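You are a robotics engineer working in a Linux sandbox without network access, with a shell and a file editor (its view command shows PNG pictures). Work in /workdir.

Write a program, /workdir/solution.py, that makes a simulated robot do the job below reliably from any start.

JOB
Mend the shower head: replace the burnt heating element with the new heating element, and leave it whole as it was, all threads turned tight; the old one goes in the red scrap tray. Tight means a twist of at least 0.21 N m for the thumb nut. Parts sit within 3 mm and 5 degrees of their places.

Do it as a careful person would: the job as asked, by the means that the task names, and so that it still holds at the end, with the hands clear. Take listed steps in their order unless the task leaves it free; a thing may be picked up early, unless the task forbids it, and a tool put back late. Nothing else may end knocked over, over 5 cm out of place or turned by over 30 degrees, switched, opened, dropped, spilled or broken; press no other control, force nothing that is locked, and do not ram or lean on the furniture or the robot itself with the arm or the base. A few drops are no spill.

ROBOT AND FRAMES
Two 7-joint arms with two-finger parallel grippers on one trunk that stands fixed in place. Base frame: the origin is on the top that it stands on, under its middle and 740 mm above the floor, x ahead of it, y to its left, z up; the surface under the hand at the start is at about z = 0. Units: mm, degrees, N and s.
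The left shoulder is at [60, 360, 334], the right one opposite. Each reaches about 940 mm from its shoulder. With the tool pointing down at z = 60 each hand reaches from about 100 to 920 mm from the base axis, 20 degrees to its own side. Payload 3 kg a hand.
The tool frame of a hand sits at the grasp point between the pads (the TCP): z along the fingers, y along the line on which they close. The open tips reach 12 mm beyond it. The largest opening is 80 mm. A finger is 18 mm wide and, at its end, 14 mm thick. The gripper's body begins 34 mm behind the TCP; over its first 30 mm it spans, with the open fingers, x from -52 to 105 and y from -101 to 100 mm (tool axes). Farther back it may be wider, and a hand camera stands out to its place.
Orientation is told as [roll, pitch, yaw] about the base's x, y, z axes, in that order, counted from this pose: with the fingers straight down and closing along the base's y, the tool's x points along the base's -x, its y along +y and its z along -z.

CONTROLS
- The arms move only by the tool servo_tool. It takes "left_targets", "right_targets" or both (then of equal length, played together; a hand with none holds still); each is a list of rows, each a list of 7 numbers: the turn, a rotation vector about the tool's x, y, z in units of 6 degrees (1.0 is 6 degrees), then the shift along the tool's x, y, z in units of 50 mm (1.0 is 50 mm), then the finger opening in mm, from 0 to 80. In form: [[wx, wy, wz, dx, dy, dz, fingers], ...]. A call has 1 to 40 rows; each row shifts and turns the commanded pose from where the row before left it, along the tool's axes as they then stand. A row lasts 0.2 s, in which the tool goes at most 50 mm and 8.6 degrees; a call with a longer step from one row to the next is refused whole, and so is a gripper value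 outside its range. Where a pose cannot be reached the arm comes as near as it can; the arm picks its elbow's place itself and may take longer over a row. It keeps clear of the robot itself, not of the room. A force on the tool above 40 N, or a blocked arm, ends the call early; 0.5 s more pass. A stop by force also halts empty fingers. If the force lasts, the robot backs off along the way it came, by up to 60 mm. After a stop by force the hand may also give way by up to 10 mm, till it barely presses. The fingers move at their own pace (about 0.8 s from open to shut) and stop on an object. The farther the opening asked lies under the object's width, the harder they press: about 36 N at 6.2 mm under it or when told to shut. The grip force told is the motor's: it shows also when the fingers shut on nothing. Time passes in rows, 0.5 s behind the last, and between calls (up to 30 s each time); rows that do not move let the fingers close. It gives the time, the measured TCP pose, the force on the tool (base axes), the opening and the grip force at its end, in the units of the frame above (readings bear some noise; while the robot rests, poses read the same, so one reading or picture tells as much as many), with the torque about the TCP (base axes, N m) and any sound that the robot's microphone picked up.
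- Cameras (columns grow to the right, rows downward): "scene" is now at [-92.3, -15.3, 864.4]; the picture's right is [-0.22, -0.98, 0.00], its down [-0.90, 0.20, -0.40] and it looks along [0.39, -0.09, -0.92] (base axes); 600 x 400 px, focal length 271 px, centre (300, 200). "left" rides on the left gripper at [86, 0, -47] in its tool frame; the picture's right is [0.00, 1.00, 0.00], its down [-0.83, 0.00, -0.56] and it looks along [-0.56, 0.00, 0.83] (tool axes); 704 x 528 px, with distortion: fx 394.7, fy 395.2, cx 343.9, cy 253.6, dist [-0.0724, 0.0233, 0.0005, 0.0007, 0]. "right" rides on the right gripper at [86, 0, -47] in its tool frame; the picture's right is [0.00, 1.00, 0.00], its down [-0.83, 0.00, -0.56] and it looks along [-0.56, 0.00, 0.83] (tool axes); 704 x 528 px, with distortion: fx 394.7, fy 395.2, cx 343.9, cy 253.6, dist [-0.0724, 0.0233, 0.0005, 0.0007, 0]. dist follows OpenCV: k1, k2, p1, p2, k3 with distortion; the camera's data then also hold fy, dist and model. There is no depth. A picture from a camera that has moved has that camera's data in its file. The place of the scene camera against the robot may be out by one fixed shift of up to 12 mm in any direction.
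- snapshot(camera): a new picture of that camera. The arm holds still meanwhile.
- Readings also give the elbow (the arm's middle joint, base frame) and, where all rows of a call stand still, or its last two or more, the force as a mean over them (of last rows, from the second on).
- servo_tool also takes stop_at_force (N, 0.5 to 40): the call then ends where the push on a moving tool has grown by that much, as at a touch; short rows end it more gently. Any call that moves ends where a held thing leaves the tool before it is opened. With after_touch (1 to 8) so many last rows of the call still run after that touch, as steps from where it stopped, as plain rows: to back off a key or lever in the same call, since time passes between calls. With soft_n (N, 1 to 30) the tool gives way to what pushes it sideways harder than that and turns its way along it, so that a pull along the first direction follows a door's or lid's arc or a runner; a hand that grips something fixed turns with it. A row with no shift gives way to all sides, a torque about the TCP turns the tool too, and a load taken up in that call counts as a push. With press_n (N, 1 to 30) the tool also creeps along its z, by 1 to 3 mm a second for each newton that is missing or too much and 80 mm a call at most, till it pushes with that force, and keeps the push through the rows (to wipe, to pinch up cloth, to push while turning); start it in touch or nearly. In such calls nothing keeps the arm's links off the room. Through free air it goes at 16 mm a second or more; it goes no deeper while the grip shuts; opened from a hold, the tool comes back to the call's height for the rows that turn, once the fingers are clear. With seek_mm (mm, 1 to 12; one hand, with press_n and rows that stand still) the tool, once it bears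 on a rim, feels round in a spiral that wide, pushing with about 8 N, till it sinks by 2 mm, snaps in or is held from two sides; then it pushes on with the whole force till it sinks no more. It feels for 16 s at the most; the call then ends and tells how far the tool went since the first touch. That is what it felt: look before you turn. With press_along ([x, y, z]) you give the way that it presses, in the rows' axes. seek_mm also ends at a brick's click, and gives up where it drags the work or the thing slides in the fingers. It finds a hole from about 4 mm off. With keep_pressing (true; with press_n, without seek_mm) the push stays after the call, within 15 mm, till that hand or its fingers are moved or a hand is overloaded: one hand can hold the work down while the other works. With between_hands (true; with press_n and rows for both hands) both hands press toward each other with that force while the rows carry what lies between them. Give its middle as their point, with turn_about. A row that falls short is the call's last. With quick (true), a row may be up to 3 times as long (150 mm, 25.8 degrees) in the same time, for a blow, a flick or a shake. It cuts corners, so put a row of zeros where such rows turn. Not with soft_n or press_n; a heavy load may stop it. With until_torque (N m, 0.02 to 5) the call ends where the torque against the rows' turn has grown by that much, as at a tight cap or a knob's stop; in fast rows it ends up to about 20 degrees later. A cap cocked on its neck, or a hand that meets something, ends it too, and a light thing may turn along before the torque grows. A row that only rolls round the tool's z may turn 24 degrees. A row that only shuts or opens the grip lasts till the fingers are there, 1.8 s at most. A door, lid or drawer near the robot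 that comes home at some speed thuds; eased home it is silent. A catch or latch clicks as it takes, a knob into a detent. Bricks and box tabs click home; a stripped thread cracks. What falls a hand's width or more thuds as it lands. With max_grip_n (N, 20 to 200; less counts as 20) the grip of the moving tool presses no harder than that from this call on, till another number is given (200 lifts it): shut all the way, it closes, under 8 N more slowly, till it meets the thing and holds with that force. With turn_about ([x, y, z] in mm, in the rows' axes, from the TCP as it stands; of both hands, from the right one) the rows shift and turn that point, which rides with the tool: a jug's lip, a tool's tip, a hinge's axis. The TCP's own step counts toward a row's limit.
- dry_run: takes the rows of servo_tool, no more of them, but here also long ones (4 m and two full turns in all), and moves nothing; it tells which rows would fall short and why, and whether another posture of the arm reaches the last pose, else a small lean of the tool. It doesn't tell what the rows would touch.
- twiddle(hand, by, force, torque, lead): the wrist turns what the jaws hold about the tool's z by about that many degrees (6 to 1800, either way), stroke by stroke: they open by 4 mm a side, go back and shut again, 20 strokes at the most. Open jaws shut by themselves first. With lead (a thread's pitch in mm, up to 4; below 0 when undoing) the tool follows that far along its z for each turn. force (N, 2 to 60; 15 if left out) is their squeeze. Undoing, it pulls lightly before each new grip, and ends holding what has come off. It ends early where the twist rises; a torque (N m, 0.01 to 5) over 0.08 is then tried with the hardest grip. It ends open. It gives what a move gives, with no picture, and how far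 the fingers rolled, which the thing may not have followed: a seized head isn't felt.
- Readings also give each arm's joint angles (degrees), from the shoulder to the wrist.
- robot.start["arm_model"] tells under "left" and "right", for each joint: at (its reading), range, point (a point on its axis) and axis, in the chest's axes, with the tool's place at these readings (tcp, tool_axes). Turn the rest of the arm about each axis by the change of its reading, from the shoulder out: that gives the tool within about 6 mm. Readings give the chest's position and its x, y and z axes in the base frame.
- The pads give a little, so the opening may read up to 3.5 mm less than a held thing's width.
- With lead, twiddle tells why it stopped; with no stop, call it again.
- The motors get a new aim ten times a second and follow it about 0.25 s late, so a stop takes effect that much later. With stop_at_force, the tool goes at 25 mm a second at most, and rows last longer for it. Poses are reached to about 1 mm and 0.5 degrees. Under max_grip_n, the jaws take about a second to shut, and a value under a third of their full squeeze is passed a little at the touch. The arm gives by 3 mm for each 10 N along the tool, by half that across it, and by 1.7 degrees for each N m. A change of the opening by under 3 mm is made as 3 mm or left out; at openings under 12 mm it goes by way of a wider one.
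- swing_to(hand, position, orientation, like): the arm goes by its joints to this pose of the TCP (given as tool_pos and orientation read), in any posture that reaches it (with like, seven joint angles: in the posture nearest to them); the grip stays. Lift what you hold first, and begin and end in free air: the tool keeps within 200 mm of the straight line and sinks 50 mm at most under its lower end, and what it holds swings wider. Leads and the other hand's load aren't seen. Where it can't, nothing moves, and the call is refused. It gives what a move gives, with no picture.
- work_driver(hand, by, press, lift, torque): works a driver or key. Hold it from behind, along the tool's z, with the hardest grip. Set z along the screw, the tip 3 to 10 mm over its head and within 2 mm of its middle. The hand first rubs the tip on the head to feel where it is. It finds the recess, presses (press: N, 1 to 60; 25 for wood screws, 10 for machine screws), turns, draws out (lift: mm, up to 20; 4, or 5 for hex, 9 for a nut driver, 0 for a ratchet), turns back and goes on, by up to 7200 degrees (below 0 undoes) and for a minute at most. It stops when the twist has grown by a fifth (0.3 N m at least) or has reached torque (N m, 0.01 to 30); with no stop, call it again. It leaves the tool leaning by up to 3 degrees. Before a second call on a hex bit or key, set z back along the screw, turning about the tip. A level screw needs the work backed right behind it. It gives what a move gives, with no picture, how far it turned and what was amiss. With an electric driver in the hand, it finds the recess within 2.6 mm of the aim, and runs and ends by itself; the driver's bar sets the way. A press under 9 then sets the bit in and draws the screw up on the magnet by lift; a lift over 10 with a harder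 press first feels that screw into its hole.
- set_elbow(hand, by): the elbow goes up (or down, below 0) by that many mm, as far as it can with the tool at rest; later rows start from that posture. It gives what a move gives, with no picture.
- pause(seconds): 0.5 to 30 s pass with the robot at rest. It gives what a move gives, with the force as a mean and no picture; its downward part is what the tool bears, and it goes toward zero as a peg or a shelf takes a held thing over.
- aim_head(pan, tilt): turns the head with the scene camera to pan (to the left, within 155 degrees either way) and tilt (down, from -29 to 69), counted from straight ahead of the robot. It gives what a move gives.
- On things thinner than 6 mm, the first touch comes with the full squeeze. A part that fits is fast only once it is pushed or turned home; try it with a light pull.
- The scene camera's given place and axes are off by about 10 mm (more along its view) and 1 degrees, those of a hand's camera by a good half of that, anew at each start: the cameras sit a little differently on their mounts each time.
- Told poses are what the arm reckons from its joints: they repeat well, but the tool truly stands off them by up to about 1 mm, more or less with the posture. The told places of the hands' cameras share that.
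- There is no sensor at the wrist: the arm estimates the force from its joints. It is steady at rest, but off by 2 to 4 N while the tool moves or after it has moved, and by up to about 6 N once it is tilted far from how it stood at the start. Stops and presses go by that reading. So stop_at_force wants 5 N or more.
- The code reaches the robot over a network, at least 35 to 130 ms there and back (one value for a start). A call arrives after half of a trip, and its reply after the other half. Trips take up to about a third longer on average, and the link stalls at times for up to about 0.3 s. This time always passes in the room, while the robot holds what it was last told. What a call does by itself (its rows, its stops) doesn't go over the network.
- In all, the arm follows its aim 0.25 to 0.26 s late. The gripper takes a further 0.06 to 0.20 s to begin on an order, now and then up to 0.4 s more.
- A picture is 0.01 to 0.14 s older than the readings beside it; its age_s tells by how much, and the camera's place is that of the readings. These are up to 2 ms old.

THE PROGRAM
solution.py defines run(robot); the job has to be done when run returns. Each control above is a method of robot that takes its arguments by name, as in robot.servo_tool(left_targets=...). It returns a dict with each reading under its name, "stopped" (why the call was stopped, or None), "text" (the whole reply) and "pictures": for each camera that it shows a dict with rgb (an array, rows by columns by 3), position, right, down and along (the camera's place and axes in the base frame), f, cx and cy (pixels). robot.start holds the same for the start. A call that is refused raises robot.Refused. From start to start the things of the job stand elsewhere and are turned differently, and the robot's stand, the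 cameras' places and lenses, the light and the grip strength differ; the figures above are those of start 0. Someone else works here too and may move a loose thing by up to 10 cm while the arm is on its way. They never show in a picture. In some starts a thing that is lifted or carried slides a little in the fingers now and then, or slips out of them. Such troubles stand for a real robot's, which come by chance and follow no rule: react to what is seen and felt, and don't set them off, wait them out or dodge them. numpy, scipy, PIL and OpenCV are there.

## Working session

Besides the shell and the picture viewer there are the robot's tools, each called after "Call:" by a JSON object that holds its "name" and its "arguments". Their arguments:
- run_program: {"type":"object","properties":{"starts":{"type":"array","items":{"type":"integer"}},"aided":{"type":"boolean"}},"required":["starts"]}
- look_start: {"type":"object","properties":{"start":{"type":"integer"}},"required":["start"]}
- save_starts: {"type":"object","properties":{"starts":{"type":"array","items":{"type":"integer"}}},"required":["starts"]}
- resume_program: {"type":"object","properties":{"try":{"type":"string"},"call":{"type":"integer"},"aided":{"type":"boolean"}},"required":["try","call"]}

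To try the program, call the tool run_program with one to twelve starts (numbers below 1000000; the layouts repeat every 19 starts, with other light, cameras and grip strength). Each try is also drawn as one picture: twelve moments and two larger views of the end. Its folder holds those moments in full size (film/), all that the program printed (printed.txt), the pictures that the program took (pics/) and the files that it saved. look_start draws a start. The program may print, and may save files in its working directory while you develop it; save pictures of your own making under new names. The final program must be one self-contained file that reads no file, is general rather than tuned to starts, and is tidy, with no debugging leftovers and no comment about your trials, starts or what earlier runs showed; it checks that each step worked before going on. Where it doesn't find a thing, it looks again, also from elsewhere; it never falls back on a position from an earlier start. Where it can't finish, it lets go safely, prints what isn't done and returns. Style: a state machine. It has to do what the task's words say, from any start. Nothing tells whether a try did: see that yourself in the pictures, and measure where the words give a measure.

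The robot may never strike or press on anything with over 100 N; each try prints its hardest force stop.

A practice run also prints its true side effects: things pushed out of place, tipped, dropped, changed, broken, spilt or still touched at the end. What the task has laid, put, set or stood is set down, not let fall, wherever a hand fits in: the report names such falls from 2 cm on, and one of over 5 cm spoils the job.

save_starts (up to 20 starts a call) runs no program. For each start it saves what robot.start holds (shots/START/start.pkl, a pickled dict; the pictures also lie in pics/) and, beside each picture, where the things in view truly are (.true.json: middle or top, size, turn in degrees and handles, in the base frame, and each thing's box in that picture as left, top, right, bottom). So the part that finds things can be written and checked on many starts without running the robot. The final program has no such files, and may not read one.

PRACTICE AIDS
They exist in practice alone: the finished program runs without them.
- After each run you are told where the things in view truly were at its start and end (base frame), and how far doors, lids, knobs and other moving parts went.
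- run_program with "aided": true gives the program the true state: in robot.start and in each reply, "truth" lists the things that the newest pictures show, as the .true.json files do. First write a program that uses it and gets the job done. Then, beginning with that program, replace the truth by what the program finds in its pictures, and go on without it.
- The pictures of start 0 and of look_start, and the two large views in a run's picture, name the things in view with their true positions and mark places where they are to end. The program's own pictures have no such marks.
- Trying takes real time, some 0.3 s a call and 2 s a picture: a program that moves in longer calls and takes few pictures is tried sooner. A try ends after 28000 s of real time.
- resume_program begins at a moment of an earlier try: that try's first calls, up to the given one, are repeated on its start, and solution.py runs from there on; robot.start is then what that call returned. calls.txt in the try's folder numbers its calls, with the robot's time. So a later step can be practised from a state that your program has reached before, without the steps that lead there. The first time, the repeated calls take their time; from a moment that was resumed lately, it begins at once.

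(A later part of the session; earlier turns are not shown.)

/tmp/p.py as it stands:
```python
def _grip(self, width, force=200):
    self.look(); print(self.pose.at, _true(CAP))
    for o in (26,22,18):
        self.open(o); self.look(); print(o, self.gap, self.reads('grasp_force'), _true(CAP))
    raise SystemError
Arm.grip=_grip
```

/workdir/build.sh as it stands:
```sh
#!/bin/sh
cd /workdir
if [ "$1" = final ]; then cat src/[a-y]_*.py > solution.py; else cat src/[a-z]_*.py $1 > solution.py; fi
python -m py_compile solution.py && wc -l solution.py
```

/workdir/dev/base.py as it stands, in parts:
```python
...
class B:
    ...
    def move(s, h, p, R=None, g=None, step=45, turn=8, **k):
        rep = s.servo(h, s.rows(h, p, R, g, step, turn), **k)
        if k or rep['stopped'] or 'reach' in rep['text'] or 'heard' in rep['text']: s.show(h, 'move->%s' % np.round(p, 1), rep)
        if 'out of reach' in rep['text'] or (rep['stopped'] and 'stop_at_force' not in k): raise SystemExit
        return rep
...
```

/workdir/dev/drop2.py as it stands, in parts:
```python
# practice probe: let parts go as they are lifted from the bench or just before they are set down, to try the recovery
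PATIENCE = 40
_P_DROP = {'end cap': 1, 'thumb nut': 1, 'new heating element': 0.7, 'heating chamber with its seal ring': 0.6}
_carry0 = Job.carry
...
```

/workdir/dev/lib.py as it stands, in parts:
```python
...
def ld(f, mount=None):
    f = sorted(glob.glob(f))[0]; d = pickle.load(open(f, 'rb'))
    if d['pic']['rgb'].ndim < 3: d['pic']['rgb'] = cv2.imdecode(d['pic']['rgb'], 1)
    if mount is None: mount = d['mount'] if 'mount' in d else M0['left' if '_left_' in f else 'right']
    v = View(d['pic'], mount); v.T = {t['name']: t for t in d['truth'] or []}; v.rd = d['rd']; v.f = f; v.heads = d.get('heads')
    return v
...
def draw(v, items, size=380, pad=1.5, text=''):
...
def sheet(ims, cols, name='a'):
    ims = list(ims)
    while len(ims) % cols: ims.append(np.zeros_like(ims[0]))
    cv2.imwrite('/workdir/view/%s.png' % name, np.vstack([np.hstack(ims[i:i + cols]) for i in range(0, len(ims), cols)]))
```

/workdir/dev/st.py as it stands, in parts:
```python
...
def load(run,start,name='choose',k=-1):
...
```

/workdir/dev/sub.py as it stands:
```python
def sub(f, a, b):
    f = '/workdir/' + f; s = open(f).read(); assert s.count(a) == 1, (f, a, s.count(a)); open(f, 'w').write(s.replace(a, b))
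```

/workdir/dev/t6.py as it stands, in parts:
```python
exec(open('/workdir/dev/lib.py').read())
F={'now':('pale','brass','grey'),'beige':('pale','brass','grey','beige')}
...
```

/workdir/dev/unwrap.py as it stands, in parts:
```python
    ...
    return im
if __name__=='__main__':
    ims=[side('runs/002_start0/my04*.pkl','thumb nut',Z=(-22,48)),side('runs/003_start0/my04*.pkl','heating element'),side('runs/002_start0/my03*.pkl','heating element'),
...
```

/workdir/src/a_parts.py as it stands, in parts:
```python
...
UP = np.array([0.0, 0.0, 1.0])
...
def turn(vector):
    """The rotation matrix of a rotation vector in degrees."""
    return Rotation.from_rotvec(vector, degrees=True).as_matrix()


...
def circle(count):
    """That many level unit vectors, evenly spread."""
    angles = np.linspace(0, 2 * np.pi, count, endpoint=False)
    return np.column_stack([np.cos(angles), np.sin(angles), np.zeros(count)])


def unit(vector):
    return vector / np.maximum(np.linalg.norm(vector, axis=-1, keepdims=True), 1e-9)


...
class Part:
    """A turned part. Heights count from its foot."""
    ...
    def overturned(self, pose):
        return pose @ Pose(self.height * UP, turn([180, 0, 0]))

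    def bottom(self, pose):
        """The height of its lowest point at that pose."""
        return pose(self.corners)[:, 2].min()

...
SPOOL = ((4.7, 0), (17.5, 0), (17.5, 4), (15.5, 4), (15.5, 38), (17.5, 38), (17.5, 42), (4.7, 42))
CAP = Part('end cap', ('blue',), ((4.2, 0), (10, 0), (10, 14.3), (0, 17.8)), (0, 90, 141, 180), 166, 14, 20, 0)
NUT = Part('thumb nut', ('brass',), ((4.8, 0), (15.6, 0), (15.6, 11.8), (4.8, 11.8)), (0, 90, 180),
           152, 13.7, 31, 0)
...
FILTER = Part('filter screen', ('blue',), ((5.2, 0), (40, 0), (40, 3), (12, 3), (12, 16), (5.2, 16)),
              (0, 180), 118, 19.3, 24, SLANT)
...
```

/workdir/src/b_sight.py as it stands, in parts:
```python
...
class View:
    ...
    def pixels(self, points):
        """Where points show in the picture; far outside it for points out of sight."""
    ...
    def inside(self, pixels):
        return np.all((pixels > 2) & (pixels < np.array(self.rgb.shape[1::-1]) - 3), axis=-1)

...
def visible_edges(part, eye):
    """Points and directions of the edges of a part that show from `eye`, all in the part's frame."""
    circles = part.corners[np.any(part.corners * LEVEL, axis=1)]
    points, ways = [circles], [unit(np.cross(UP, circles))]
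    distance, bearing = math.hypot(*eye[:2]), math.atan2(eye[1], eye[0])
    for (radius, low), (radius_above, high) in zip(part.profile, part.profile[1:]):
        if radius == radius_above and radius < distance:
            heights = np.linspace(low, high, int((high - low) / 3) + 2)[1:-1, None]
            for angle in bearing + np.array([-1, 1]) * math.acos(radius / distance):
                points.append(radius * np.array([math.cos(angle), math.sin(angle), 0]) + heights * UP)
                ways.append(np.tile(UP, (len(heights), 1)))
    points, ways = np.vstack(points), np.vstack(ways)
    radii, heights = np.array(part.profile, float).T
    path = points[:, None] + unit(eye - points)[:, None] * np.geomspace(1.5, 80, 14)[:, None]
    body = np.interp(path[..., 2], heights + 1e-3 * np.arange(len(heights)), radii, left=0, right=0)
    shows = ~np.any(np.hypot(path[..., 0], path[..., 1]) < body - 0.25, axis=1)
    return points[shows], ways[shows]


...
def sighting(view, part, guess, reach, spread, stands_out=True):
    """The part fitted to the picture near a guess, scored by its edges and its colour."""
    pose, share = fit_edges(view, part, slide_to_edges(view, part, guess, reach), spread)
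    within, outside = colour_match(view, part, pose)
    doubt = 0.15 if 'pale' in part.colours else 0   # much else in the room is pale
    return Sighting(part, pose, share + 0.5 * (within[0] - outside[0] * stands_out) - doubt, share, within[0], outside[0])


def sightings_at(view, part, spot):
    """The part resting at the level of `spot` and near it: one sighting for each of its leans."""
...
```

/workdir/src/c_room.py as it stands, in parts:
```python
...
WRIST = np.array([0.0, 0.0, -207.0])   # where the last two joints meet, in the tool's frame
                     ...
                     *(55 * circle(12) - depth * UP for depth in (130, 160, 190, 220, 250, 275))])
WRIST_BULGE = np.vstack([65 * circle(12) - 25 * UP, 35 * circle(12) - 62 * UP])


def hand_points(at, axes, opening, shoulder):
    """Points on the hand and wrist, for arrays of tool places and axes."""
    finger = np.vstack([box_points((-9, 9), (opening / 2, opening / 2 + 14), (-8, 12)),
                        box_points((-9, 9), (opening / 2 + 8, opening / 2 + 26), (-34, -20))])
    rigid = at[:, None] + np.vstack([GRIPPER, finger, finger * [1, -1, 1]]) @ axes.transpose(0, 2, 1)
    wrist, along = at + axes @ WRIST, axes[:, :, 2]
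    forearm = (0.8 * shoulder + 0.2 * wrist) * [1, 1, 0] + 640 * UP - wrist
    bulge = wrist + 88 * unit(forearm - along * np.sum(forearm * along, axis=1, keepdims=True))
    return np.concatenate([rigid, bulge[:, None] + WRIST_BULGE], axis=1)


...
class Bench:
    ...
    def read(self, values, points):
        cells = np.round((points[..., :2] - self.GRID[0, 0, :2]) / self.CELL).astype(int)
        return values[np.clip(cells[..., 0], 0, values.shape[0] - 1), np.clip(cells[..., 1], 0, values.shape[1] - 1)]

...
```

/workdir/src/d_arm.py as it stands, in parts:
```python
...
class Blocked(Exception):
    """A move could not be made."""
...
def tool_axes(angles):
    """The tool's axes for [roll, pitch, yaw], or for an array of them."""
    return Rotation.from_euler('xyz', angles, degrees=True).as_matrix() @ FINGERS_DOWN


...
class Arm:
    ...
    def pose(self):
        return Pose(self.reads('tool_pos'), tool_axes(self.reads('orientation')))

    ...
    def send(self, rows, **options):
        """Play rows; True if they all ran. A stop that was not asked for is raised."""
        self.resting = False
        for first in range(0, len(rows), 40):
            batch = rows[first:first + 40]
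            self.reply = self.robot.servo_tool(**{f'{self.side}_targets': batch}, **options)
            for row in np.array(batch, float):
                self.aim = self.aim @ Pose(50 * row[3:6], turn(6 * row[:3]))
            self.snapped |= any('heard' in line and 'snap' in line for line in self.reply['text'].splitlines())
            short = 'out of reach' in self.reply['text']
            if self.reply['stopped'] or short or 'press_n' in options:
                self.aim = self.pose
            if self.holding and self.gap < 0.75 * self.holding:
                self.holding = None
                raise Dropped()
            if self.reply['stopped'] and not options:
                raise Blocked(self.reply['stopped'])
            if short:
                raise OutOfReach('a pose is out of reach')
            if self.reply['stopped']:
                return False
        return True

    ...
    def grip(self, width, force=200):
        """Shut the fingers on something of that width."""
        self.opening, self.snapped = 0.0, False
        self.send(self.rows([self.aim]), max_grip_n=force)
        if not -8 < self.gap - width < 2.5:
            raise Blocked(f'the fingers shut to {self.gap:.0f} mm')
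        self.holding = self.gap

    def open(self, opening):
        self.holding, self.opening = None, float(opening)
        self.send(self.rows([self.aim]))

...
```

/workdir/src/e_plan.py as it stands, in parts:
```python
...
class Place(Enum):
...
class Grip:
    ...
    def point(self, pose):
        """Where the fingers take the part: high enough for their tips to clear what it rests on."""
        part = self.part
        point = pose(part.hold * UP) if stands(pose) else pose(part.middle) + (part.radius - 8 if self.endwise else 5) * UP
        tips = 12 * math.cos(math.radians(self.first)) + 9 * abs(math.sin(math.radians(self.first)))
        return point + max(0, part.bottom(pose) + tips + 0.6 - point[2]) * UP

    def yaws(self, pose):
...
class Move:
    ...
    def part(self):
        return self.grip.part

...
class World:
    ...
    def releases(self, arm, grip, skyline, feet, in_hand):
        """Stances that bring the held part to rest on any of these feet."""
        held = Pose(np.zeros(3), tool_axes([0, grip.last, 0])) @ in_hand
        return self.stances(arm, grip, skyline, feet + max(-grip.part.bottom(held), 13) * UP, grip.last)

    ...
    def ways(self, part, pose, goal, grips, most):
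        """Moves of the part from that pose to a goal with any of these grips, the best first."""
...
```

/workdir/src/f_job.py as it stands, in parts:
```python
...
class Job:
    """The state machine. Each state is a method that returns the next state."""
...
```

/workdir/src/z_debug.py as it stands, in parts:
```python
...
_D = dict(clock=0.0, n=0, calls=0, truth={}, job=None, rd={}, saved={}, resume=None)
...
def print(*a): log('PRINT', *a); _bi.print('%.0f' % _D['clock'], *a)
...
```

```bash
cd /workdir; python - <<'E'
exec(open('/workdir/dev/sub.py').read())
sub('src/e_plan.py', '''        tips = 12 * math.cos(math.radians(self.first)) + 9 * abs(math.sin(math.radians(self.first)))
        return point + max(0, part.bottom(pose) + tips + 0.6 - point[2]) * UP
''', '''        return point + max(0, part.bottom(pose) + least_height(self.first) - point[2]) * UP
''')
sub('src/e_plan.py', "max(-grip.part.bottom(held), 13) * UP", "max(-grip.part.bottom(held), least_height(grip.last)) * UP")
sub('src/c_room.py', '''def hand_points(at, axes, opening, shoulder):
    """Points on the hand and wrist, for arrays of tool places and axes."""
''', '''def least_height(tilt):
    """The height of the grasp point at which the tips of tilted fingers just clear a surface."""
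    return 12 * math.cos(math.radians(tilt)) + 9 * abs(math.sin(math.radians(tilt))) + 0.6


def hand_points(at, axes, opening, shoulder):
    """Points on the hand, the wrist and the low end of the forearm, for arrays of tool places and axes."""
''')
sub('src/c_room.py', '''    return np.concatenate([rigid, bulge[:, None] + WRIST_BULGE], axis=1)
''', '''    return np.concatenate([rigid, *((bulge + up * unit(forearm))[:, None] + BULGE for up in (0, 50, 100))], axis=1)
''')
sub('src/c_room.py', "WRIST_BULGE = ", "BULGE = ")
E
./build.sh dev/rig.py; timeout 560 python dev/t5.py 2>&1 | tail -22 | cut -c1-200
```

```text
1713 solution.py
0|Lca 273|Lnu 254|Rhe 209|Lsc 288|Lri 184|Rel 305|Rel 275|Lri 184|Lsc 288|Rhe 209|Lnu 248|Lca 258|4.6
1|Rca 237|Rnu 170|Rhe 466|Lsc 223|Lri 192|Rel 321|Rel 315|Lri 189|Lsc 223|Rhe 466|Rnu 170|Rca 237|4.5
2|Rca 219|Rnu 290|Rhe 579|Rsc 368|Lri 306|Lel 380|Lel 507|Lri 303|Rsc 368|Rhe 579|Rnu 290|Rca 219|5.0
3|Lca 286|Rnu 211|Lhe 637|Lsc 386|Lri 309|Rel 362|Rel 584|Lri 309|Lsc 386|Lhe 634|Rnu 208|Lca 286|5.3
4|Rca 305|Lnu 255|Rhe 212|Lsc 230|Lri 184|Rel 312|Rel 333|Lri 184|Lsc 230|Rhe 212|Lnu 249|Rca 326|4.2
5|Rca 316|Lnu 298|Rhe 606|Rsc 353|Lri 227|Rel 370|Rel 289|Lri 227|Rsc 353|Rhe 606|Lnu 295|Rca 316|5.6
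6|Lca 330|Lnu 304|Lhe 429|Rsc 253|Rri 173|Rel 294|Lel 372|Rri 173|Rsc 253|Lhe 429|Lnu 304|Lca 330|3.3
7|Rca 314|Rnu 218|Rhe 537|Rsc 293|Lri 227|Rel 332|Rel 492|Lri 227|Rsc 293|Rhe 537|Rnu 218|Rca 314|5.0
8|Lca 215|Lnu 189|Lhe 512|Lsc 309|Rri 170|Rel 302|Rel 365|Rri 170|Lsc 303|Lhe 512|Lnu 189|Lca 212|4.0
9|Lca 308|Rnu 202|Rhe 592|Lsc 362|Rri 259|Rel 374|Lel 453|Rri 256|Lsc 362|Rhe 592|Rnu 202|Lca 305|4.9
10|Rca 221|Rnu 161|Rhe 209|Lsc 342|Lri 184|Rel 309|Rel 321|Lri 184|Lsc 323|Rhe 206|Rnu 161|Rca 215|4.5
11|Rca 449|Rnu 164|Rhe 813|Rsc 482|Lri 330|Lel 323|Rel 491|Lri 330|Rsc 446|Rhe 813|Rnu 164|Rca 449|5.3
12|Lca 208|Lnu 250|Lhe 540|Rsc 349|Rri 179|Rel 299|Rel 631|Rri 179|Rsc 346|Lhe 540|Lnu 250|Lca 208|2.3
13|Rca 213|Lnu 179|Rhe 503|Lsc 330|Rri 197|Rel 314|Lel 385|Rri 191|Lsc 330|Rhe 503|Lnu 179|Rca 213|4.2
14|Lca 199|Lnu 180|Lhe 411|Rsc 216|Rri 197|Rel 313|Lel 579|Rri 191|Rsc 213|Lhe 411|Lnu 177|Lca 199|3.6
15|Lca 210|Lnu 223|Lhe 484|Lsc 359|Rri 242|Rel 301|Rel 392|Rri 236|Lsc 359|Lhe 484|Lnu 220|Lca 210|3.5
16|Lca 272|Lnu 190|Lhe 493|Rsc 260|Lri 209|Lel 365|Rel 205|Lri 209|Rsc 260|Lhe 493|Lnu 190|Lca 266|5.8
17|Rca 233|Lnu 254|Lhe 423|Rsc 247|Lri 184|Rel 317|Rel 366|Lri 184|Rsc 247|Lhe 423|Lnu 248|Lca 222|4.2
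18|Lca 215|Lnu 179|Lhe 411|Rsc 251|Lri 268|Rel 308|Rel 251|Lri 268|Rsc 245|Lhe 411|Lnu 179|Rca 348|4.4
```

Call:
{"name": "run_program", "arguments": {"starts": [8,14], "aided": true}}

```text
start 8: the program ran to its end; ended at 1441 s after 789 calls; force stops 0; side effects: none; picture: runs/057_start8/film.png
truly, at the start (base frame, mm): heating element middle [428.0, 202.0, 21.0], turned 119.0 degrees; spray head middle [270.0, -60.0, 120.0], turned -90.0 degrees; thumb nut middle [270.0, -60.0, 158.0], turned -90.0 degrees; end cap middle [270.0, -60.0, 175.0], turned -90.0 degrees; scrap top [320.0, -360.0, 4.0], turned -90.0 degrees; washer tin middle [640.0, 400.0, 159.0], turned -90.0 degrees; shower leaflet middle [573.0, -92.0, 133.0], turned -91.0 degrees
truly, at the end (base frame, mm): heating element middle [428.0, 202.0, 21.0], turned 119.0 degrees; spray head middle [270.0, -60.0, 120.0], turned -90.0 degrees; thumb nut middle [150.0, 37.0, 6.0], turned 51.0 degrees; end cap middle [309.0, 98.0, 9.0], turned -51.0 degrees; scrap top [320.0, -360.0, 4.0], turned -90.0 degrees
145 DROP end cap  [321.0, 165.0, 9.0] foot 0.0 tilt 0
232 DROP end cap  [304.0, 209.0, 10.0] foot -4.0 tilt 86
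280   up after 1 plans 0 tilt 0
324 DROP end cap  [383.0, 125.0, 9.0] foot 0.0 tilt 180
438 end cap: a pose is out of reach
461   up after 3 plans 0 tilt 0
507 DROP end cap  [258.0, 215.0, 9.0] foot 0.0 tilt 180
639   up after 3 plans 0 tilt 0
681 DROP end cap  [268.0, 195.0, 10.0] foot -4.0 tilt 86
747   up after 2 plans 0 tilt 0
932 DROP umb nut  [230.0, 221.0, 15.0] foot -6.0 tilt 90
1082   up after 4 plans tilt 180
1123 DROP umb nut  [319.0, 228.0, 6.0] foot 0.0 tilt 0
1179 DROP umb nut  [254.0, -246.0, 6.0] foot 0.0 tilt 180
1242 DROP umb nut  [184.0, 155.0, 15.0] foot -6.0 tilt 90
1260 thumb nut: a pose is out of reach
1346   up after 3 plans 0 tilt 0
1391 DROP umb nut  [145.0, 159.0, 15.0] foot -6.0 tilt 90
1440   up after 1 plans 0 tilt 0

start 14: the program ran to its end; ended at 1633 s after 885 calls; force stops 0; side effects: none; picture: runs/057_start14/film.png
truly, at the start (base frame, mm): heating element middle [144.0, -50.0, 21.0], turned 17.0 degrees; spray head middle [270.0, -10.0, 120.0], turned -90.0 degrees; thumb nut middle [270.0, -10.0, 158.0], turned -90.0 degrees; end cap middle [270.0, -10.0, 175.0], turned -90.0 degrees; scrap top [320.0, -310.0, 4.0], turned -90.0 degrees; putty tin middle [640.0, -530.0, 146.0], turned -90.0 degrees; shower leaflet middle [598.0, -4.0, 133.0], turned -93.0 degrees; washer tin middle [640.0, 450.0, 159.0], turned -90.0 degrees
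truly, at the end (base frame, mm): heating element middle [144.0, -50.0, 21.0], turned 17.0 degrees; spray head middle [270.0, -10.0, 120.0], turned -90.0 degrees; thumb nut middle [392.0, 96.0, 15.0], turned 10.0 degrees; end cap middle [239.0, 184.0, 9.0], turned 34.0 degrees; scrap top [319.0, -311.0, 4.0], turned -90.0 degrees
147 DROP end cap  [264.0, 244.0, 10.0] foot -5.0 tilt 141
244   up after 2 plans 0 tilt 0
292 DROP end cap  [233.0, -212.0, 9.0] foot 0.0 tilt 180
319 end cap: the fingers met something on the way down
352 end cap: the fingers met something on the way down
421   up after 3 plans  tilt 87
469 DROP end cap  [227.0, -218.0, 9.0] foot 0.0 tilt 180
781   up after 7 plans 0 tilt 0
831 DROP end cap  [183.0, -158.0, 10.0] foot -4.0 tilt 88
889   up after 1 plans 0 tilt 0
935 DROP end cap  [239.0, 184.0, 9.0] foot 0.0 tilt 180
963   up after 1 plans tilt 180
1104 thumb nut: the fingers met something on the way down
1163 DROP umb nut  [388.0, 114.0, 15.0] foot -6.0 tilt 90
1211   up after 1 plans 0 tilt 0
1256 DROP umb nut  [305.0, 199.0, 15.0] foot -6.0 tilt 90
1305   up after 1 plans 0 tilt 0
1344 DROP umb nut  [328.0, 157.0, 15.0] foot -6.0 tilt 90
1395   up after 1 plans 0 tilt 0
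1435 DROP umb nut  [383.0, 186.0, 6.0] foot 0.0 tilt 180
1486 DROP umb nut  [392.0, 96.0, 15.0] foot -6.0 tilt 90
1557 no hand can get at the thumb nut
1557 The thumb nut has been moved.
1633 no hand can get at the thumb nut
1633  GAVE UP umb nut
```

```bash
cd /workdir; for w in "8 425 438.5" "8 1247 1260.5" "14 300 319.5" "14 1090 1104.5"; do set -- $w; echo "== $w"; dev/lg 057 $1 $2 $3 260 | grep -v -E "swing|dry" | cut -d' ' -f3- | sed 's/Tz [^ ]* //' | cut -c1-235 | tail -7; done
```

```text
== 8 425 438.5
#240 CARRY end cap
#241 r 6 p [246.9,230.1,27.1] o [0.2,-24.9,-169.0] F [-0.1,0.3,0.8] gap 18.5 
#242 r 5 p [247.0,229.9,45.1] o [0.1,-24.9,-169.0] F [0.8,0.1,-1.8] gap 18.5 
#243 r 26 p [205.8,194.7,45.4] o [0.0,27.7,69.1] F [1.0,-0.3,1.0] gap 18.5 right hand out of reach,approached as far as the arm can: row 19 (row 19: the arm would meet the robot's body; short by 3.0 mm and 8.0 degrees)
#243 PRINT end cap: a pose is out of reach
#243 BACK_OFF end cap
#245 CARRY end cap
== 8 1247 1260.5
r 16 p [379.6,-360.6,540.4] o [0.2,-0.1,-0.1] F [-0.4,-0.1,-0.6] gap 80.0 
move thumb nut BENCH right [184.2 154.3 20.6] [-25. -86.] -> [190. 240. 15.2] [ 50. -75.] cost 788 cpu 1.0
APPROACH thumb nut
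r 26 p [184.2,154.3,127.1] o [-0.2,-24.9,-9.6] F [1.9,-1.8,1.2] gap 48.0 right hand out of reach,approached as far as the arm can: row 25 (row 25: the arm would meet the other arm; short by 19.0 mm and 0.0 degrees)
PRINT thumb nut: a pose is out of reach
BACK_OFF thumb nut
== 14 300 319.5
#165 GRASP end cap
#166 l 17 {'saf': 10} p [233.1,-213.5,27.0] o [0.2,-25.1,-93.3] F [-0.1,2.5,3.1] gap 37.6 the left wrist leant on something,up to 16 N
#167 l 6 {'saf': 10} p [231.9,-215.4,26.6] o [0.3,-25.4,-93.5] F [-0.1,2.4,1.8] gap 37.6 the left wrist leant on something,up to 45 N / hardest press of base,trunk or arm so far: 44 N / stopped in row 4 (left hand): the arm was blocked
#167 PRINT end cap: the fingers met something on the way down
#167 BACK_OFF end cap
#168 l 1 p [231.9,-215.4,26.6] o [0.3,-25.4,-93.5] F [-0.1,2.5,1.8] gap 37.6 the left wrist leant on something,up to 5 N / hardest press of base,trunk or arm so far: 44 N
#168 LOOK_ROUND end cap
== 14 1090 1104.5
APPROACH thumb nut
r 20 p [371.6,-179.2,90.8] o [0.2,50.0,-79.6] F [-2.6,-3.0,-1.3] gap 47.9 hardest press of base,trunk or arm so far: 44 N
best thumb nut [ 367.4 -181.7 5.9] lean 0 0.96(0.46 1.00 0.00) | [ 369.4 -181.9 15.6] lean 90 0.70(0.26 0.94 0.05) TRUE [369.0,-180.0,6.0] foot 0.0 tilt 0
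GRASP thumb nut
r 17 {'saf': 10} p [369.0,-180.5,38.1] o [0.2,49.8,-79.7] F [-2.7,-2.1,-0.8] gap 47.9 hardest press of base,trunk or arm so far: 44 N
PRINT thumb nut: the fingers met something on the way down
BACK_OFF thumb nut
```

```bash
cd /workdir; cat > dev/t7.py <<'E'
exec(open('/workdir/dev/lib.py').read())
import sys
def data(name,runs='0[45][0-9]'):
    C='/tmp/t7_%s.pk'%name.replace(' ','')
    if os.path.exists(C): fs=pickle.load(open(C,'rb'))
    else:
        fs=[]
        for f in sorted(glob.glob('/workdir/runs/05[1-9]*/my0[0-9][0-9]*')+glob.glob('/workdir/runs/05[6-9]*/my1*')+glob.glob('/workdir/runs/043*/my*')):
            if 'scene' in f or not('search' in f or name.replace(' ','-') in f) or '054_' in f or ('055_' in f and 'search' in f): continue
            v=ld(f); t=v.T.get(name)
            if t and t['centre'][2]<20 and v.inside(v.pixels(np.array(t['centre']))) and math.dist(v.camera.at,t['centre'])<330: fs.append(f)
        pickle.dump(fs,open(C,'wb'))
    return [ld(f) for f in fs]
def conf(V,P,name):
    C=Counter(); bad=[]; H=[]
    for v in V:
        t=v.T[name]; tl=min((0,90,141,180),key=lambda l:abs(l-t['tilt']))
        if P.symmetric and tl==180: tl=0
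        S=sorted(sightings_at(v,P,np.array([*t['centre'][:2],0.])+[2,-2,0]),key=lambda s:-s.score); s=S[0]; l=round(s.pose.lean)
        C[tl,l]+=1
        if tl!=l: bad.append((v,s))
        right=[x for x in S if round(x.pose.lean)==tl][0]; H.append((tl,right.score,right.score-max(x.score for x in S if x is not right)))
    H=np.array(H); print(sorted(C.items()))
    for l in sorted(set(H[:,0])): h=H[H[:,0]==l]; print('  lean',l,len(h),'score',np.percentile(h[:,1],[0,10,50]),'margin',np.percentile(h[:,2],[0,10,50]))
    return bad
if __name__=='__main__':
    V=data('end cap'); bad=conf(V,CAP,'end cap')
    sheet([draw(v,[(CAP,s.pose)],size=200,pad=1.7,text='true %d got %d'%(v.T['end cap']['tilt'],s.pose.lean)) for v,s in bad[:12]],6)
E
time python dev/t7.py
```

```text
[((0, 0), 52), ((90, 0), 5), ((90, 90), 23), ((141, 141), 3), ((180, 0), 1), ((180, 180), 16)]
  lean 0.0 52 score [0.93 1.03 1.13] margin [0.12 0.19 0.24]
  lean 90.0 28 score [0.81 0.87 0.94] margin [-0.1  -0.03  0.1 ]
  lean 141.0 3 score [1.01 1.04 1.16] margin [0.26 0.26 0.27]
  lean 180.0 17 score [1.13 1.14 1.24] margin [-0.02  0.02  0.08]
real	0m34.956s
user	0m33.667s
sys	0m1.604s
```

View /workdir/view/a.png

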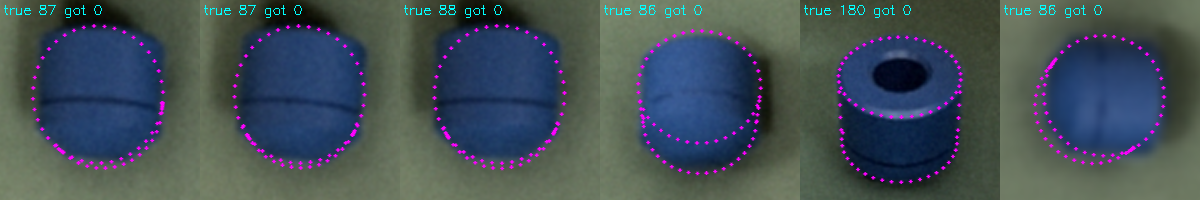

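```bash
cd /workdir; cat > /tmp/a.py <<'E'
__name__='x'; exec(open('/workdir/dev/t7.py').read())
V=data('end cap')
for g in (10.3,10.8,11.3):
    P=replace(CAP,profile=((4.2,0),(10,0),(10,g),(10,14.3),(0,17.8))); print(g); conf(V,P,'end cap')
E
python /tmp/a.py & cat > dev/fk.py <<'E'
exec(open('/workdir/dev/lib.py').read())
M=pickle.load(open('/workdir/shots/14/start.pkl','rb'))['arm_model']
def fk(side,q):
    m=M[side]; P=np.array(m['point'],float); A=np.array(m['axis'],float); tcp=np.array(m['tcp'],float)
    for i in range(7):
        R=turn(unit(A[i])*(q[i]-m['at'][i])); c=P[i].copy()
        P[i+1:]=(P[i+1:]-c)@R.T+c; A[i+1:]=A[i+1:]@R.T; tcp=R@(tcp-c)+c
    return P+[0,0,334.1],A,tcp+[0,0,334.1]
if __name__=='__main__':
    R=[]
    for f in sorted(glob.glob('/workdir/runs/05[67]*/my*approach*')+glob.glob('/workdir/runs/043*/my*approach*')+glob.glob('/workdir/runs/043*/my*let_go*')):
        d=pickle.load(open(f,'rb'))['rd']; side='left' if '_left_' in f else 'right'
        P,A,tcp=fk(side,d[side+'_joint angles']); ax=tool_axes(d[side+'_orientation']); at=np.array(d[side+'_tool_pos'])
        sh=np.array([60,360 if side=='left' else -360,334.]); wrist=at+ax@WRIST; al=ax[:,2]
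        fo=(0.8*sh+0.2*wrist)*[1,1,0]+640*UP-wrist; b=wrist+88*unit(fo-al*(fo@al))
        fe=np.array(d[side+'_elbow'])-wrist; b2=wrist+88*unit(fe-al*(fe@al))
        R.append((np.linalg.norm(b-P[4]),np.linalg.norm(b2-P[4]),np.degrees(np.arccos(-unit(fo)@unit(A[4]))),b[2]-P[4][2]))
        if '057_start14' in f and abs(at[0]-233)<3 and abs(at[1]+213)<4: print(f[-35:],at,d[side+'_orientation'],'true',P[4],'est',b,'axis',A[4],'j6',A[5],d[side+'_joint angles'])
    R=np.array(R); print(len(R)); print(np.percentile(R,[0,50,90,99,100],axis=0))
E
python dev/fk.py; wait; grep -B12 "leant" runs/057_start14/log.txt | grep move | cut -c1-150
```

```text
t14/my029_left_approach_end-cap.pkl [ 231.8 -211.6   90.8] [0.1, -24.9, -93.2] true [196.54 -53.04 246.29] est [183.08 -60.5  250.14] axis [0.04 0.39 0.92] j6 [ 0.89  0.4  -0.21] [50.4, 29.8, 21.8, 131.2, 4.0, -2.0, -29.8]
t14/my033_left_approach_end-cap.pkl [ 232.3 -212.3   90.5] [0.0, -24.9, -83.4] true [213.17 -46.61 241.33] est [181.37 -55.82 243.84] axis [-0.04  0.36  0.93] j6 [0.99 0.11 0.  ] [57.6, 29.1, 12.0, 131.1, -16.5, -3.8, 0.1]
t14/my037_left_approach_end-cap.pkl [ 232.8 -212.4   90.6] [-0.2, -25.0, -112.9] true [201.18 -76.38 266.85] est [202.85 -73.83 265.22] axis [0.05 0.48 0.88] j6 [ 0.63  0.67 -0.4 ] [45.5, 30.5, 27.9, 127.1, 27.1, 8.4, -71.3]
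298
[[  0.18   0.14   8.45 -23.24]
 [ 14.6    4.58  25.46  -0.19]
 [ 29.22  13.87 165.61   2.84]
 [ 57.5   23.05 169.08  12.57]
 [ 83.71  42.29 170.53  30.3 ]]
10.3
[((0, 0), 52), ((90, 0), 3), ((90, 90), 25), ((141, 141), 3), ((180, 0), 1), ((180, 180), 16)]
  lean 0.0 52 score [0.91 1.07 1.13] margin [0.09 0.19 0.25]
  lean 90.0 28 score [0.86 0.9  0.97] margin [-0.13  0.01  0.12]
  lean 141.0 3 score [1.06 1.07 1.13] margin [0.15 0.17 0.28]
  lean 180.0 17 score [1.06 1.12 1.21] margin [-0.    0.03  0.06]
10.8
[((0, 0), 52), ((90, 0), 6), ((90, 90), 22), ((141, 141), 3), ((180, 0), 2), ((180, 180), 15)]
  lean 0.0 52 score [0.9  1.04 1.13] margin [0.08 0.18 0.25]
  lean 90.0 28 score [0.83 0.9  0.95] margin [-0.11 -0.02  0.09]
  lean 141.0 3 score [1.   1.03 1.16] margin [0.18 0.19 0.27]
  lean 180.0 17 score [1.08 1.12 1.21] margin [-0.01  0.02  0.06]
11.3
[((0, 0), 52), ((90, 0), 6), ((90, 90), 22), ((141, 141), 3), ((180, 0), 2), ((180, 180), 15)]
  lean 0.0 52 score [0.9  1.01 1.09] margin [0.09 0.15 0.21]
  lean 90.0 28 score [0.83 0.87 0.97] margin [-0.13 -0.07  0.11]
  lean 141.0 3 score [1.04 1.07 1.18] margin [0.19 0.21 0.29]
  lean 180.0 17 score [1.08 1.11 1.22] margin [-0.    0.    0.05]
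 304.4 #163   move end cap BENCH left [ 232.3 -211.9   15.3] [-25. -20.] -> [270.  240.   15.2] [50.  0.] cost 767 cpu 1.3
 339.7 #182   move end cap BENCH left [ 232.4 -212.    15.3] [-25. -10.] -> [270.  240.   15.2] [50.  0.] cost 761 cpu 1.4
```

```bash
cd /workdir; python - <<'E'
exec(open('/workdir/dev/sub.py').read())
sub('src/b_sight.py', '''        if radius == radius_above and radius < distance:
            heights = np.linspace(low, high, int((high - low) / 3) + 2)[1:-1, None]
            for angle in bearing + np.array([-1, 1]) * math.acos(radius / distance):
                points.append(radius * np.array([math.cos(angle), math.sin(angle), 0]) + heights * UP)
                ways.append(np.tile(UP, (len(heights), 1)))
''', '''        if high == low:
            continue
        level_with_eye = radius + (radius_above - radius) * (eye[2] - low) / (high - low)
        if abs(level_with_eye) < distance:   # the side has an outline
            for angle in bearing + np.array([-1, 1]) * math.acos(level_with_eye / distance):
                outward = np.array([math.cos(angle), math.sin(angle), 0])
                ends = radius * outward + low * UP, radius_above * outward + high * UP
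                points.append(np.linspace(*ends, int(math.dist(*ends) / min(3, part.radius / 8)) + 2)[1:-1])
                ways.append(np.tile(unit(ends[1] - ends[0]), (len(points[-1]), 1)))
''')
sub('src/c_room.py', "BULGE = np.vstack([65 * circle(12) - 25 * UP, 35 * circle(12) - 62 * UP])", "BULGE = np.vstack([90 * circle(16) - 15 * UP, 65 * circle(12) - 40 * UP, 35 * circle(8) - 62 * UP])   # round a joint")
sub('src/d_arm.py', '''            if self.reply['stopped'] and not options:
                raise Blocked(self.reply['stopped'])
''', '''            if self.reply['stopped'] and not options:
                raise Blocked(self.reply['stopped'])
            if 'leant on' in self.reply['text'] and 'stop_at_force' in options:
                raise Blocked('the arm touches something')
''')
E
cat > /tmp/a.py <<'E'
__name__='x'; exec(open('/workdir/dev/t7.py').read())
V=data('end cap')
for pr in (((10,10.3),(10,14.3),(0,17.8)),((10,9.8),(10,14.3),(0,17.8)),((10,10.3),(10,14),(0,18.8))):
    P=replace(CAP,profile=((4.2,0),(10,0),*pr)); print(pr); conf(V,P,'end cap')
E
python /tmp/a.py & cat > /tmp/b.py <<'E'
__name__='x'; exec(open('/workdir/dev/t7.py').read())
V=data('thumb nut'); bad=conf(V,NUT,'thumb nut')
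sheet([draw(v,[(NUT,sorted(sightings_at(v,NUT,np.array([*v.T['thumb nut']['centre'][:2],0.])),key=lambda s:-s.score)[0].pose)],size=200,pad=1.5) for v in V if v.T['thumb nut']['tilt']==90][::3][:12],6)
E
python /tmp/b.py > /tmp/b.txt; wait; cat /tmp/b.txt
```

```text
((10, 10.3), (10, 14.3), (0, 17.8))
[((0, 0), 52), ((90, 0), 1), ((90, 90), 27), ((141, 141), 3), ((180, 180), 17)]
  lean 0.0 52 score [0.92 1.08 1.14] margin [0.16 0.17 0.23]
  lean 90.0 28 score [0.91 0.95 1.03] margin [-0.05  0.05  0.15]
  lean 141.0 3 score [1.06 1.09 1.17] margin [0.19 0.21 0.29]
  lean 180.0 17 score [1.07 1.14 1.24] margin [0.   0.02 0.05]
((10, 9.8), (10, 14.3), (0, 17.8))
[((0, 0), 52), ((90, 0), 2), ((90, 90), 26), ((141, 141), 3), ((180, 0), 1), ((180, 180), 16)]
  lean 0.0 52 score [0.93 1.09 1.17] margin [0.14 0.19 0.25]
  lean 90.0 28 score [0.94 0.96 1.02] margin [-0.07  0.02  0.14]
  lean 141.0 3 score [1.05 1.07 1.17] margin [0.18 0.2  0.27]
  lean 180.0 17 score [1.09 1.12 1.24] margin [-0.    0.02  0.05]
((10, 10.3), (10, 14), (0, 18.8))
[((0, 0), 52), ((90, 0), 1), ((90, 90), 27), ((141, 141), 3), ((180, 0), 1), ((180, 180), 16)]
  lean 0.0 52 score [0.91 1.13 1.18] margin [0.17 0.22 0.28]
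  lean 90.0 28 score [0.95 0.97 1.03] margin [-0.08  0.03  0.17]
  lean 141.0 3 score [1.06 1.08 1.19] margin [0.2  0.21 0.27]
  lean 180.0 17 score [1.03 1.07 1.25] margin [-0.    0.01  0.05]
[((0, 0), 63), ((90, 90), 54)]
  lean 0.0 63 score [0.72 0.87 0.97] margin [0.09 0.24 0.31]
  lean 90.0 54 score [0.76 0.81 0.96] margin [0.23 0.26 0.38]
```

View /workdir/view/a.png

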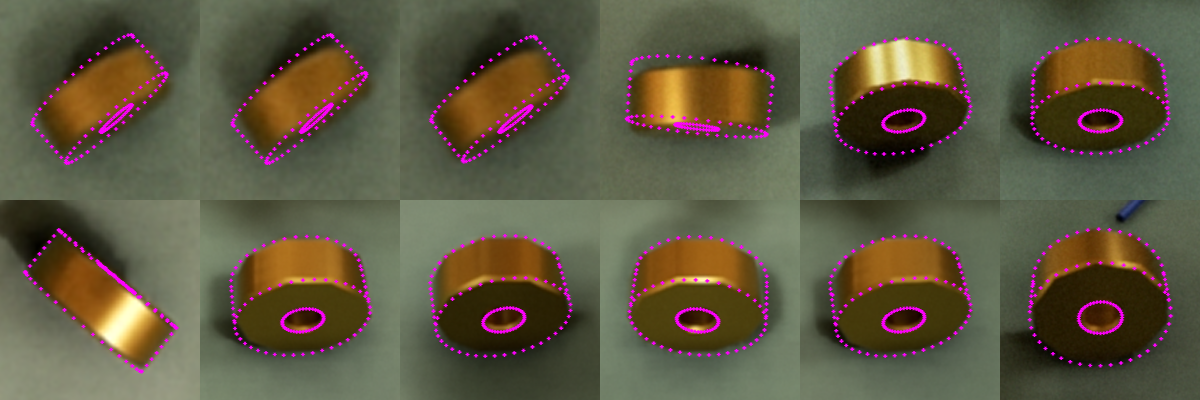

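```bash
cd /workdir; python - <<'E'
exec(open('/workdir/dev/sub.py').read())
sub('src/a_parts.py', "CAP = Part('end cap', ('blue',), ((4.2, 0), (10, 0), (10, 14.3), (0, 17.8)), (0, 90, 141, 180), 166, 14, 20, 0)",
"CAP = Part('end cap', ('blue',), ((4.2, 0), (10, 0), (10, 10.3), (10, 14.3), (0, 17.8)), (0, 90, 141, 180),\n           166, 14, 20, 0)")
sub('src/b_sight.py', '''    doubt = 0.15 if 'pale' in part.colours else 0   # much else in the room is pale
''', '''    doubt = 0.15 * ('pale' in part.colours)             # much else in the room is pale
    doubt += 0.07 * (part is CAP and pose.lean < 45)    # this plain outline nearly fits the cap at any lean
''')
E
./build.sh; (timeout 560 python dev/t5.py 0 1 2 3 4 5 6 7 8 9 2>&1 | tail -22 | cut -c1-200 > /tmp/x1 &  timeout 560 python dev/t5.py 10 11 12 13 14 15 16 17 18 2>&1 | tail -22 | cut -c1-200 >/tmp/x2; wait); cat /tmp/x1 /tmp/x2
```

```text
1672 solution.py
0|Lca 238|Rnu 253|Rhe 209|Lsc 288|Lri 184|Rel 305|Rel 275|Lri 184|Lsc 288|Rhe 209|Rnu 250|Lca 238|5.4
1|Rca 237|Rnu 170|Rhe 466|Lsc 223|Lri 192|Rel 321|Rel 315|Lri 189|Lsc 223|Rhe 466|Rnu 170|Rca 237|5.2
2|Lca 360|Rnu 237|Rhe 612|Rsc 366|Lri 306|Lel 380|Lel 507|Lri 303|Rsc 366|Rhe 612|Rnu 237|Lca 450|4.6
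3|Rca 316|Rnu 211|Lhe 637|Lsc 386|Lri 306|Rel 362|Rel 584|Lri 306|Lsc 386|Lhe 634|Rnu 208|Rca 316|5.0
4|Rca 305|Lnu 274|Rhe 212|Lsc 230|Lri 184|Rel 312|Rel 333|Lri 184|Lsc 230|Rhe 212|Lnu 274|Rca 326|5.1
5|Rca 305|Lnu 298|Rhe 606|Rsc 368|Lri 227|Rel 370|Rel 320|Lri 227|Rsc 368|Rhe 606|Lnu 295|Rca 296|6.2
6|Lca 330|Lnu 304|Lhe 429|Rsc 253|Rri 173|Rel 294|Lel 372|Rri 173|Rsc 253|Lhe 429|Lnu 304|Lca 330|4.5
7|Rca 216|Rnu 191|Rhe 537|Lsc 312|Lri 227|Rel 332|Rel 492|Lri 227|Lsc 307|Rhe 537|Rnu 191|Rca 216|6.0
8|Lca 233|Lnu 189|Lhe 501|Lsc 309|Rri 170|Rel 302|Rel 365|Rri 170|Lsc 303|Lhe 501|Lnu 189|Lca 230|5.0
9|Lca 308|Rnu 202|Rhe 612|Lsc 362|Rri 259|Rel 374|Lel 453|Rri 256|Lsc 362|Rhe 612|Rnu 202|Lca 305|5.3
10|Lca 274|Rnu 221|Rhe 209|Lsc 342|Lri 184|Rel 309|Rel 343|Lri 184|Lsc 323|Rhe 206|Rnu 215|Lca 274|5.2
11|Rca 599|Rnu 314|Rhe 963|Rsc 482|Lri 330|Lel 323|Rel 491|Lri 330|Rsc 446|Rhe 963|Rnu 314|Rca 599|5.0
12|Lca 306|Lnu 250|Lhe 411|Rsc 198|Rri 171|Rel 299|Rel 724|Rri 171|Rsc 198|Lhe 411|Lnu 250|Lca 306|3.2
13|Rca 213|Lnu 190|Rhe 503|Rsc 189|Lri 197|Rel 314|Lel 385|Lri 193|Rsc 189|Rhe 503|Lnu 190|Rca 213|5.3
14|Lca 194|Lnu 183|Lhe 411|Rsc 216|Rri 197|Rel 313|Lel 579|Rri 191|Rsc 213|Lhe 411|Lnu 177|Lca 194|4.9
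15|Lca 210|Lnu 223|Lhe 484|Lsc 359|Rri 242|Rel 301|Rel 392|Rri 236|Lsc 359|Lhe 484|Lnu 220|Lca 210|4.0
16|Rca 323|Lnu 272|Lhe 494|Rsc 260|Lri 209|Lel 365|Rel 205|Lri 209|Rsc 260|Lhe 494|Lnu 266|Rca 314|6.7
17|Lca 274|Rnu 233|Lhe 423|Rsc 247|Lri 184|Rel 317|Rel 366|Lri 184|Rsc 247|Lhe 423|Rnu 230|Lca 274|4.9
18|Rca 292|Lnu 232|Lhe 411|Rsc 251|Lri 197|Rel 308|Rel 251|Lri 194|Rsc 245|Lhe 411|Lnu 229|Rca 292|4.6
```

```bash
cd /workdir; cat dev/drop2.py | sed "s/PATIENCE = 40//; s/'thumb nut': 1,/'thumb nut': 0,/" > /tmp/p.py; cat >> /tmp/p.py <<'E'
_let0 = Job.let_go
def _let(self):
    nxt = _let0(self)
    if self.move.part is FILTER and self.move.goal is Place.ROD and not _D.get('flipped'):
        _D['flipped'] = True; w = self.world; w.nut_top = -UP; w.loose[NUT] = NUT.overturned(w.loose[NUT]); print('FLIP')
    return nxt
Job.let_go = _let
E
./build.sh /tmp/p.py
```

```text
1699 solution.py
```

Call:
{"name": "run_program", "arguments": {"starts": [1,9,15,16], "aided": true}}

```text
start 1: the program ran to its end; ended at 1697 s after 1023 calls; force stops 0; side effects: none; picture: runs/058_start1/film.png
truly, at the start (base frame, mm): heating element middle [209.0, 197.0, 21.0], turned 29.0 degrees; spray head middle [270.0, 90.0, 120.0], turned -90.0 degrees; thumb nut middle [270.0, 90.0, 158.0], turned -90.0 degrees; end cap middle [270.0, 90.0, 175.0], turned -90.0 degrees; scrap top [320.0, -210.0, 4.0], turned -90.0 degrees; washer tin middle [640.0, 550.0, 159.0], turned -90.0 degrees; shower leaflet middle [610.0, 81.0, 133.0], turned -100.0 degrees; putty tin middle [640.0, -430.0, 146.0], turned -90.0 degrees
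truly, at the end (base frame, mm): heating chamber middle [270.0, 91.0, 86.0], turned -93.0 degrees; spray head middle [271.0, 90.0, 120.0], turned -92.0 degrees; thumb nut middle [270.0, 90.0, 158.0], turned -32.0 degrees; end cap middle [270.0, 90.0, 175.0], turned 1.0 degrees; burnt heating element middle [315.0, -209.0, 25.0], turned -99.0 degrees; scrap top [320.0, -210.0, 4.0], turned -90.0 degrees
455 DROP ting element [248. 299.  76.] TRUE [303.0, 267.0, 18.0] foot -7.0 tilt 85
455 new heating element: it slipped out of the fingers
677 DROP ts seal ring [210. -79. 107.] TRUE [212.0, -97.0, 24.0] foot 0.0 tilt 0
677 heating chamber with its seal ring: it slipped out of the fingers
963 FLIP
1192 thumb nut: it does not take its place on the rod
1524 DROP end cap [ 390. -101.   86.] TRUE [305.0, -121.0, 10.0] foot -4.0 tilt 88
1524 end cap: it slipped out of the fingers
1697 The shower head is mended, and the burnt element lies in the scrap tray.

start 9: the program ran to its end; ended at 1882 s after 1140 calls; force stops 0; side effects: none; picture: runs/058_start9/film.png
truly, at the start (base frame, mm): heating element middle [319.0, 299.0, 21.0], turned 25.0 degrees; spray head middle [220.0, 40.0, 120.0], turned -90.0 degrees; thumb nut middle [220.0, 40.0, 158.0], turned -90.0 degrees; end cap middle [220.0, 40.0, 175.0], turned -90.0 degrees; scrap top [270.0, -260.0, 4.0], turned -90.0 degrees; shower leaflet middle [529.0, 11.0, 133.0], turned -92.0 degrees; washer tin middle [590.0, 500.0, 159.0], turned -90.0 degrees; putty tin middle [590.0, -480.0, 146.0], turned -90.0 degrees
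truly, at the end (base frame, mm): spray head middle [220.0, 41.0, 120.0], turned -90.0 degrees; thumb nut middle [220.0, 40.0, 158.0], turned 81.0 degrees; end cap middle [220.0, 40.0, 175.0], turned 16.0 degrees; burnt heating element middle [261.0, -258.0, 25.0], turned 12.0 degrees; scrap top [270.0, -260.0, 4.0], turned -90.0 degrees
416 DROP ting element [319. 299. 102.] TRUE [360.0, 343.0, 16.0] foot -7.0 tilt 90
416 new heating element: it slipped out of the fingers
544 DROP ts seal ring [189. 240. 117.] None
544 heating chamber with its seal ring: it slipped out of the fingers
856 FLIP
912 thumb nut: a pose is out of reach
1145 thumb nut: it does not take its place on the rod
1226 thumb nut: a pose is out of reach
1575 DROP end cap [ 329. -120.   75.] TRUE [304.0, -109.0, 10.0] foot -4.0 tilt 88
1575 end cap: it slipped out of the fingers
1882 The shower head is mended, and the burnt element lies in the scrap tray.

start 15: the program ran to its end; ended at 1346 s after 736 calls; force stops 0; side effects: none; picture: runs/058_start15/film.png
truly, at the start (base frame, mm): heating element middle [137.0, 157.0, 21.0], turned -158.0 degrees; spray head middle [270.0, -110.0, 120.0], turned -90.0 degrees; thumb nut middle [270.0, -110.0, 158.0], turned -90.0 degrees; end cap middle [270.0, -110.0, 175.0], turned -90.0 degrees; scrap top [320.0, -410.0, 4.0], turned -90.0 degrees; shower leaflet middle [549.0, -91.0, 133.0], turned -93.0 degrees; red scrap tray middle [320.0, -410.0, 14.0], turned -90.0 degrees
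truly, at the end (base frame, mm): spray head middle [270.0, -111.0, 120.0], turned -91.0 degrees; thumb nut middle [270.0, -110.0, 158.0], turned 28.0 degrees; end cap middle [270.0, -110.0, 175.0], turned 118.0 degrees; burnt heating element middle [315.0, -401.0, 25.0], turned -155.0 degrees; scrap top [320.0, -410.0, 4.0], turned -90.0 degrees
462 DROP ts seal ring [290.  60. 105.] TRUE [300.0, 83.0, 24.0] foot 0.0 tilt 0
462 heating chamber with its seal ring: it slipped out of the fingers
650 FLIP
781 thumb nut: the fingers shut to 0 mm
832 thumb nut: it does not take its place on the rod
982 thumb nut: the arm touches something
991 thumb nut: the arm touches something
1183 DROP end cap [ 230. -279.   80.] TRUE [285.0, -254.0, 10.0] foot -4.0 tilt 88
1183 end cap: it slipped out of the fingers
1346 The shower head is mended, and the burnt element lies in the scrap tray.

start 16: the program ran to its end; ended at 1272 s after 821 calls; force stops 0; side effects: none; picture: runs/058_start16/film.png
truly, at the start (base frame, mm): heating element middle [296.0, 148.0, 21.0], turned 115.0 degrees; spray head middle [220.0, -10.0, 120.0], turned -90.0 degrees; thumb nut middle [220.0, -10.0, 158.0], turned -90.0 degrees; end cap middle [220.0, -10.0, 175.0], turned -90.0 degrees; scrap top [270.0, -310.0, 4.0], turned -90.0 degrees; shower leaflet middle [575.0, -4.0, 133.0], turned -86.0 degrees; putty tin middle [590.0, -530.0, 146.0], turned -90.0 degrees; washer tin middle [590.0, 450.0, 159.0], turned -90.0 degrees
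truly, at the end (base frame, mm): spray head middle [220.0, -10.0, 120.0], turned -86.0 degrees; thumb nut middle [332.0, 95.0, 15.0], turned 0.0 degrees; end cap middle [291.0, 280.0, 9.0], turned -100.0 degrees; burnt heating element middle [261.0, -310.0, 25.0], turned -12.0 degrees; scrap top [270.0, -310.0, 4.0], turned -90.0 degrees; washer tin middle [590.0, 450.0, 159.0], turned -90.0 degrees
429 DROP ting element [294. 148. 102.] TRUE [259.0, 120.0, 16.0] foot -7.0 tilt 90
429 new heating element: it slipped out of the fingers
566 DROP ts seal ring [ 170. -200.   93.] TRUE [154.0, -193.0, 24.0] foot -9.0 tilt 90
566 heating chamber with its seal ring: it slipped out of the fingers
942 FLIP
1084 spray head: the fingers shut to 0 mm
1180 thumb nut: it does not take its place on the rod
1252 no hand can get at the thumb nut
1252 no hand can get at the thumb nut
1252 Given up: no hand can get at the thumb nut.
1252 Not in the head: thumb nut, end cap
```

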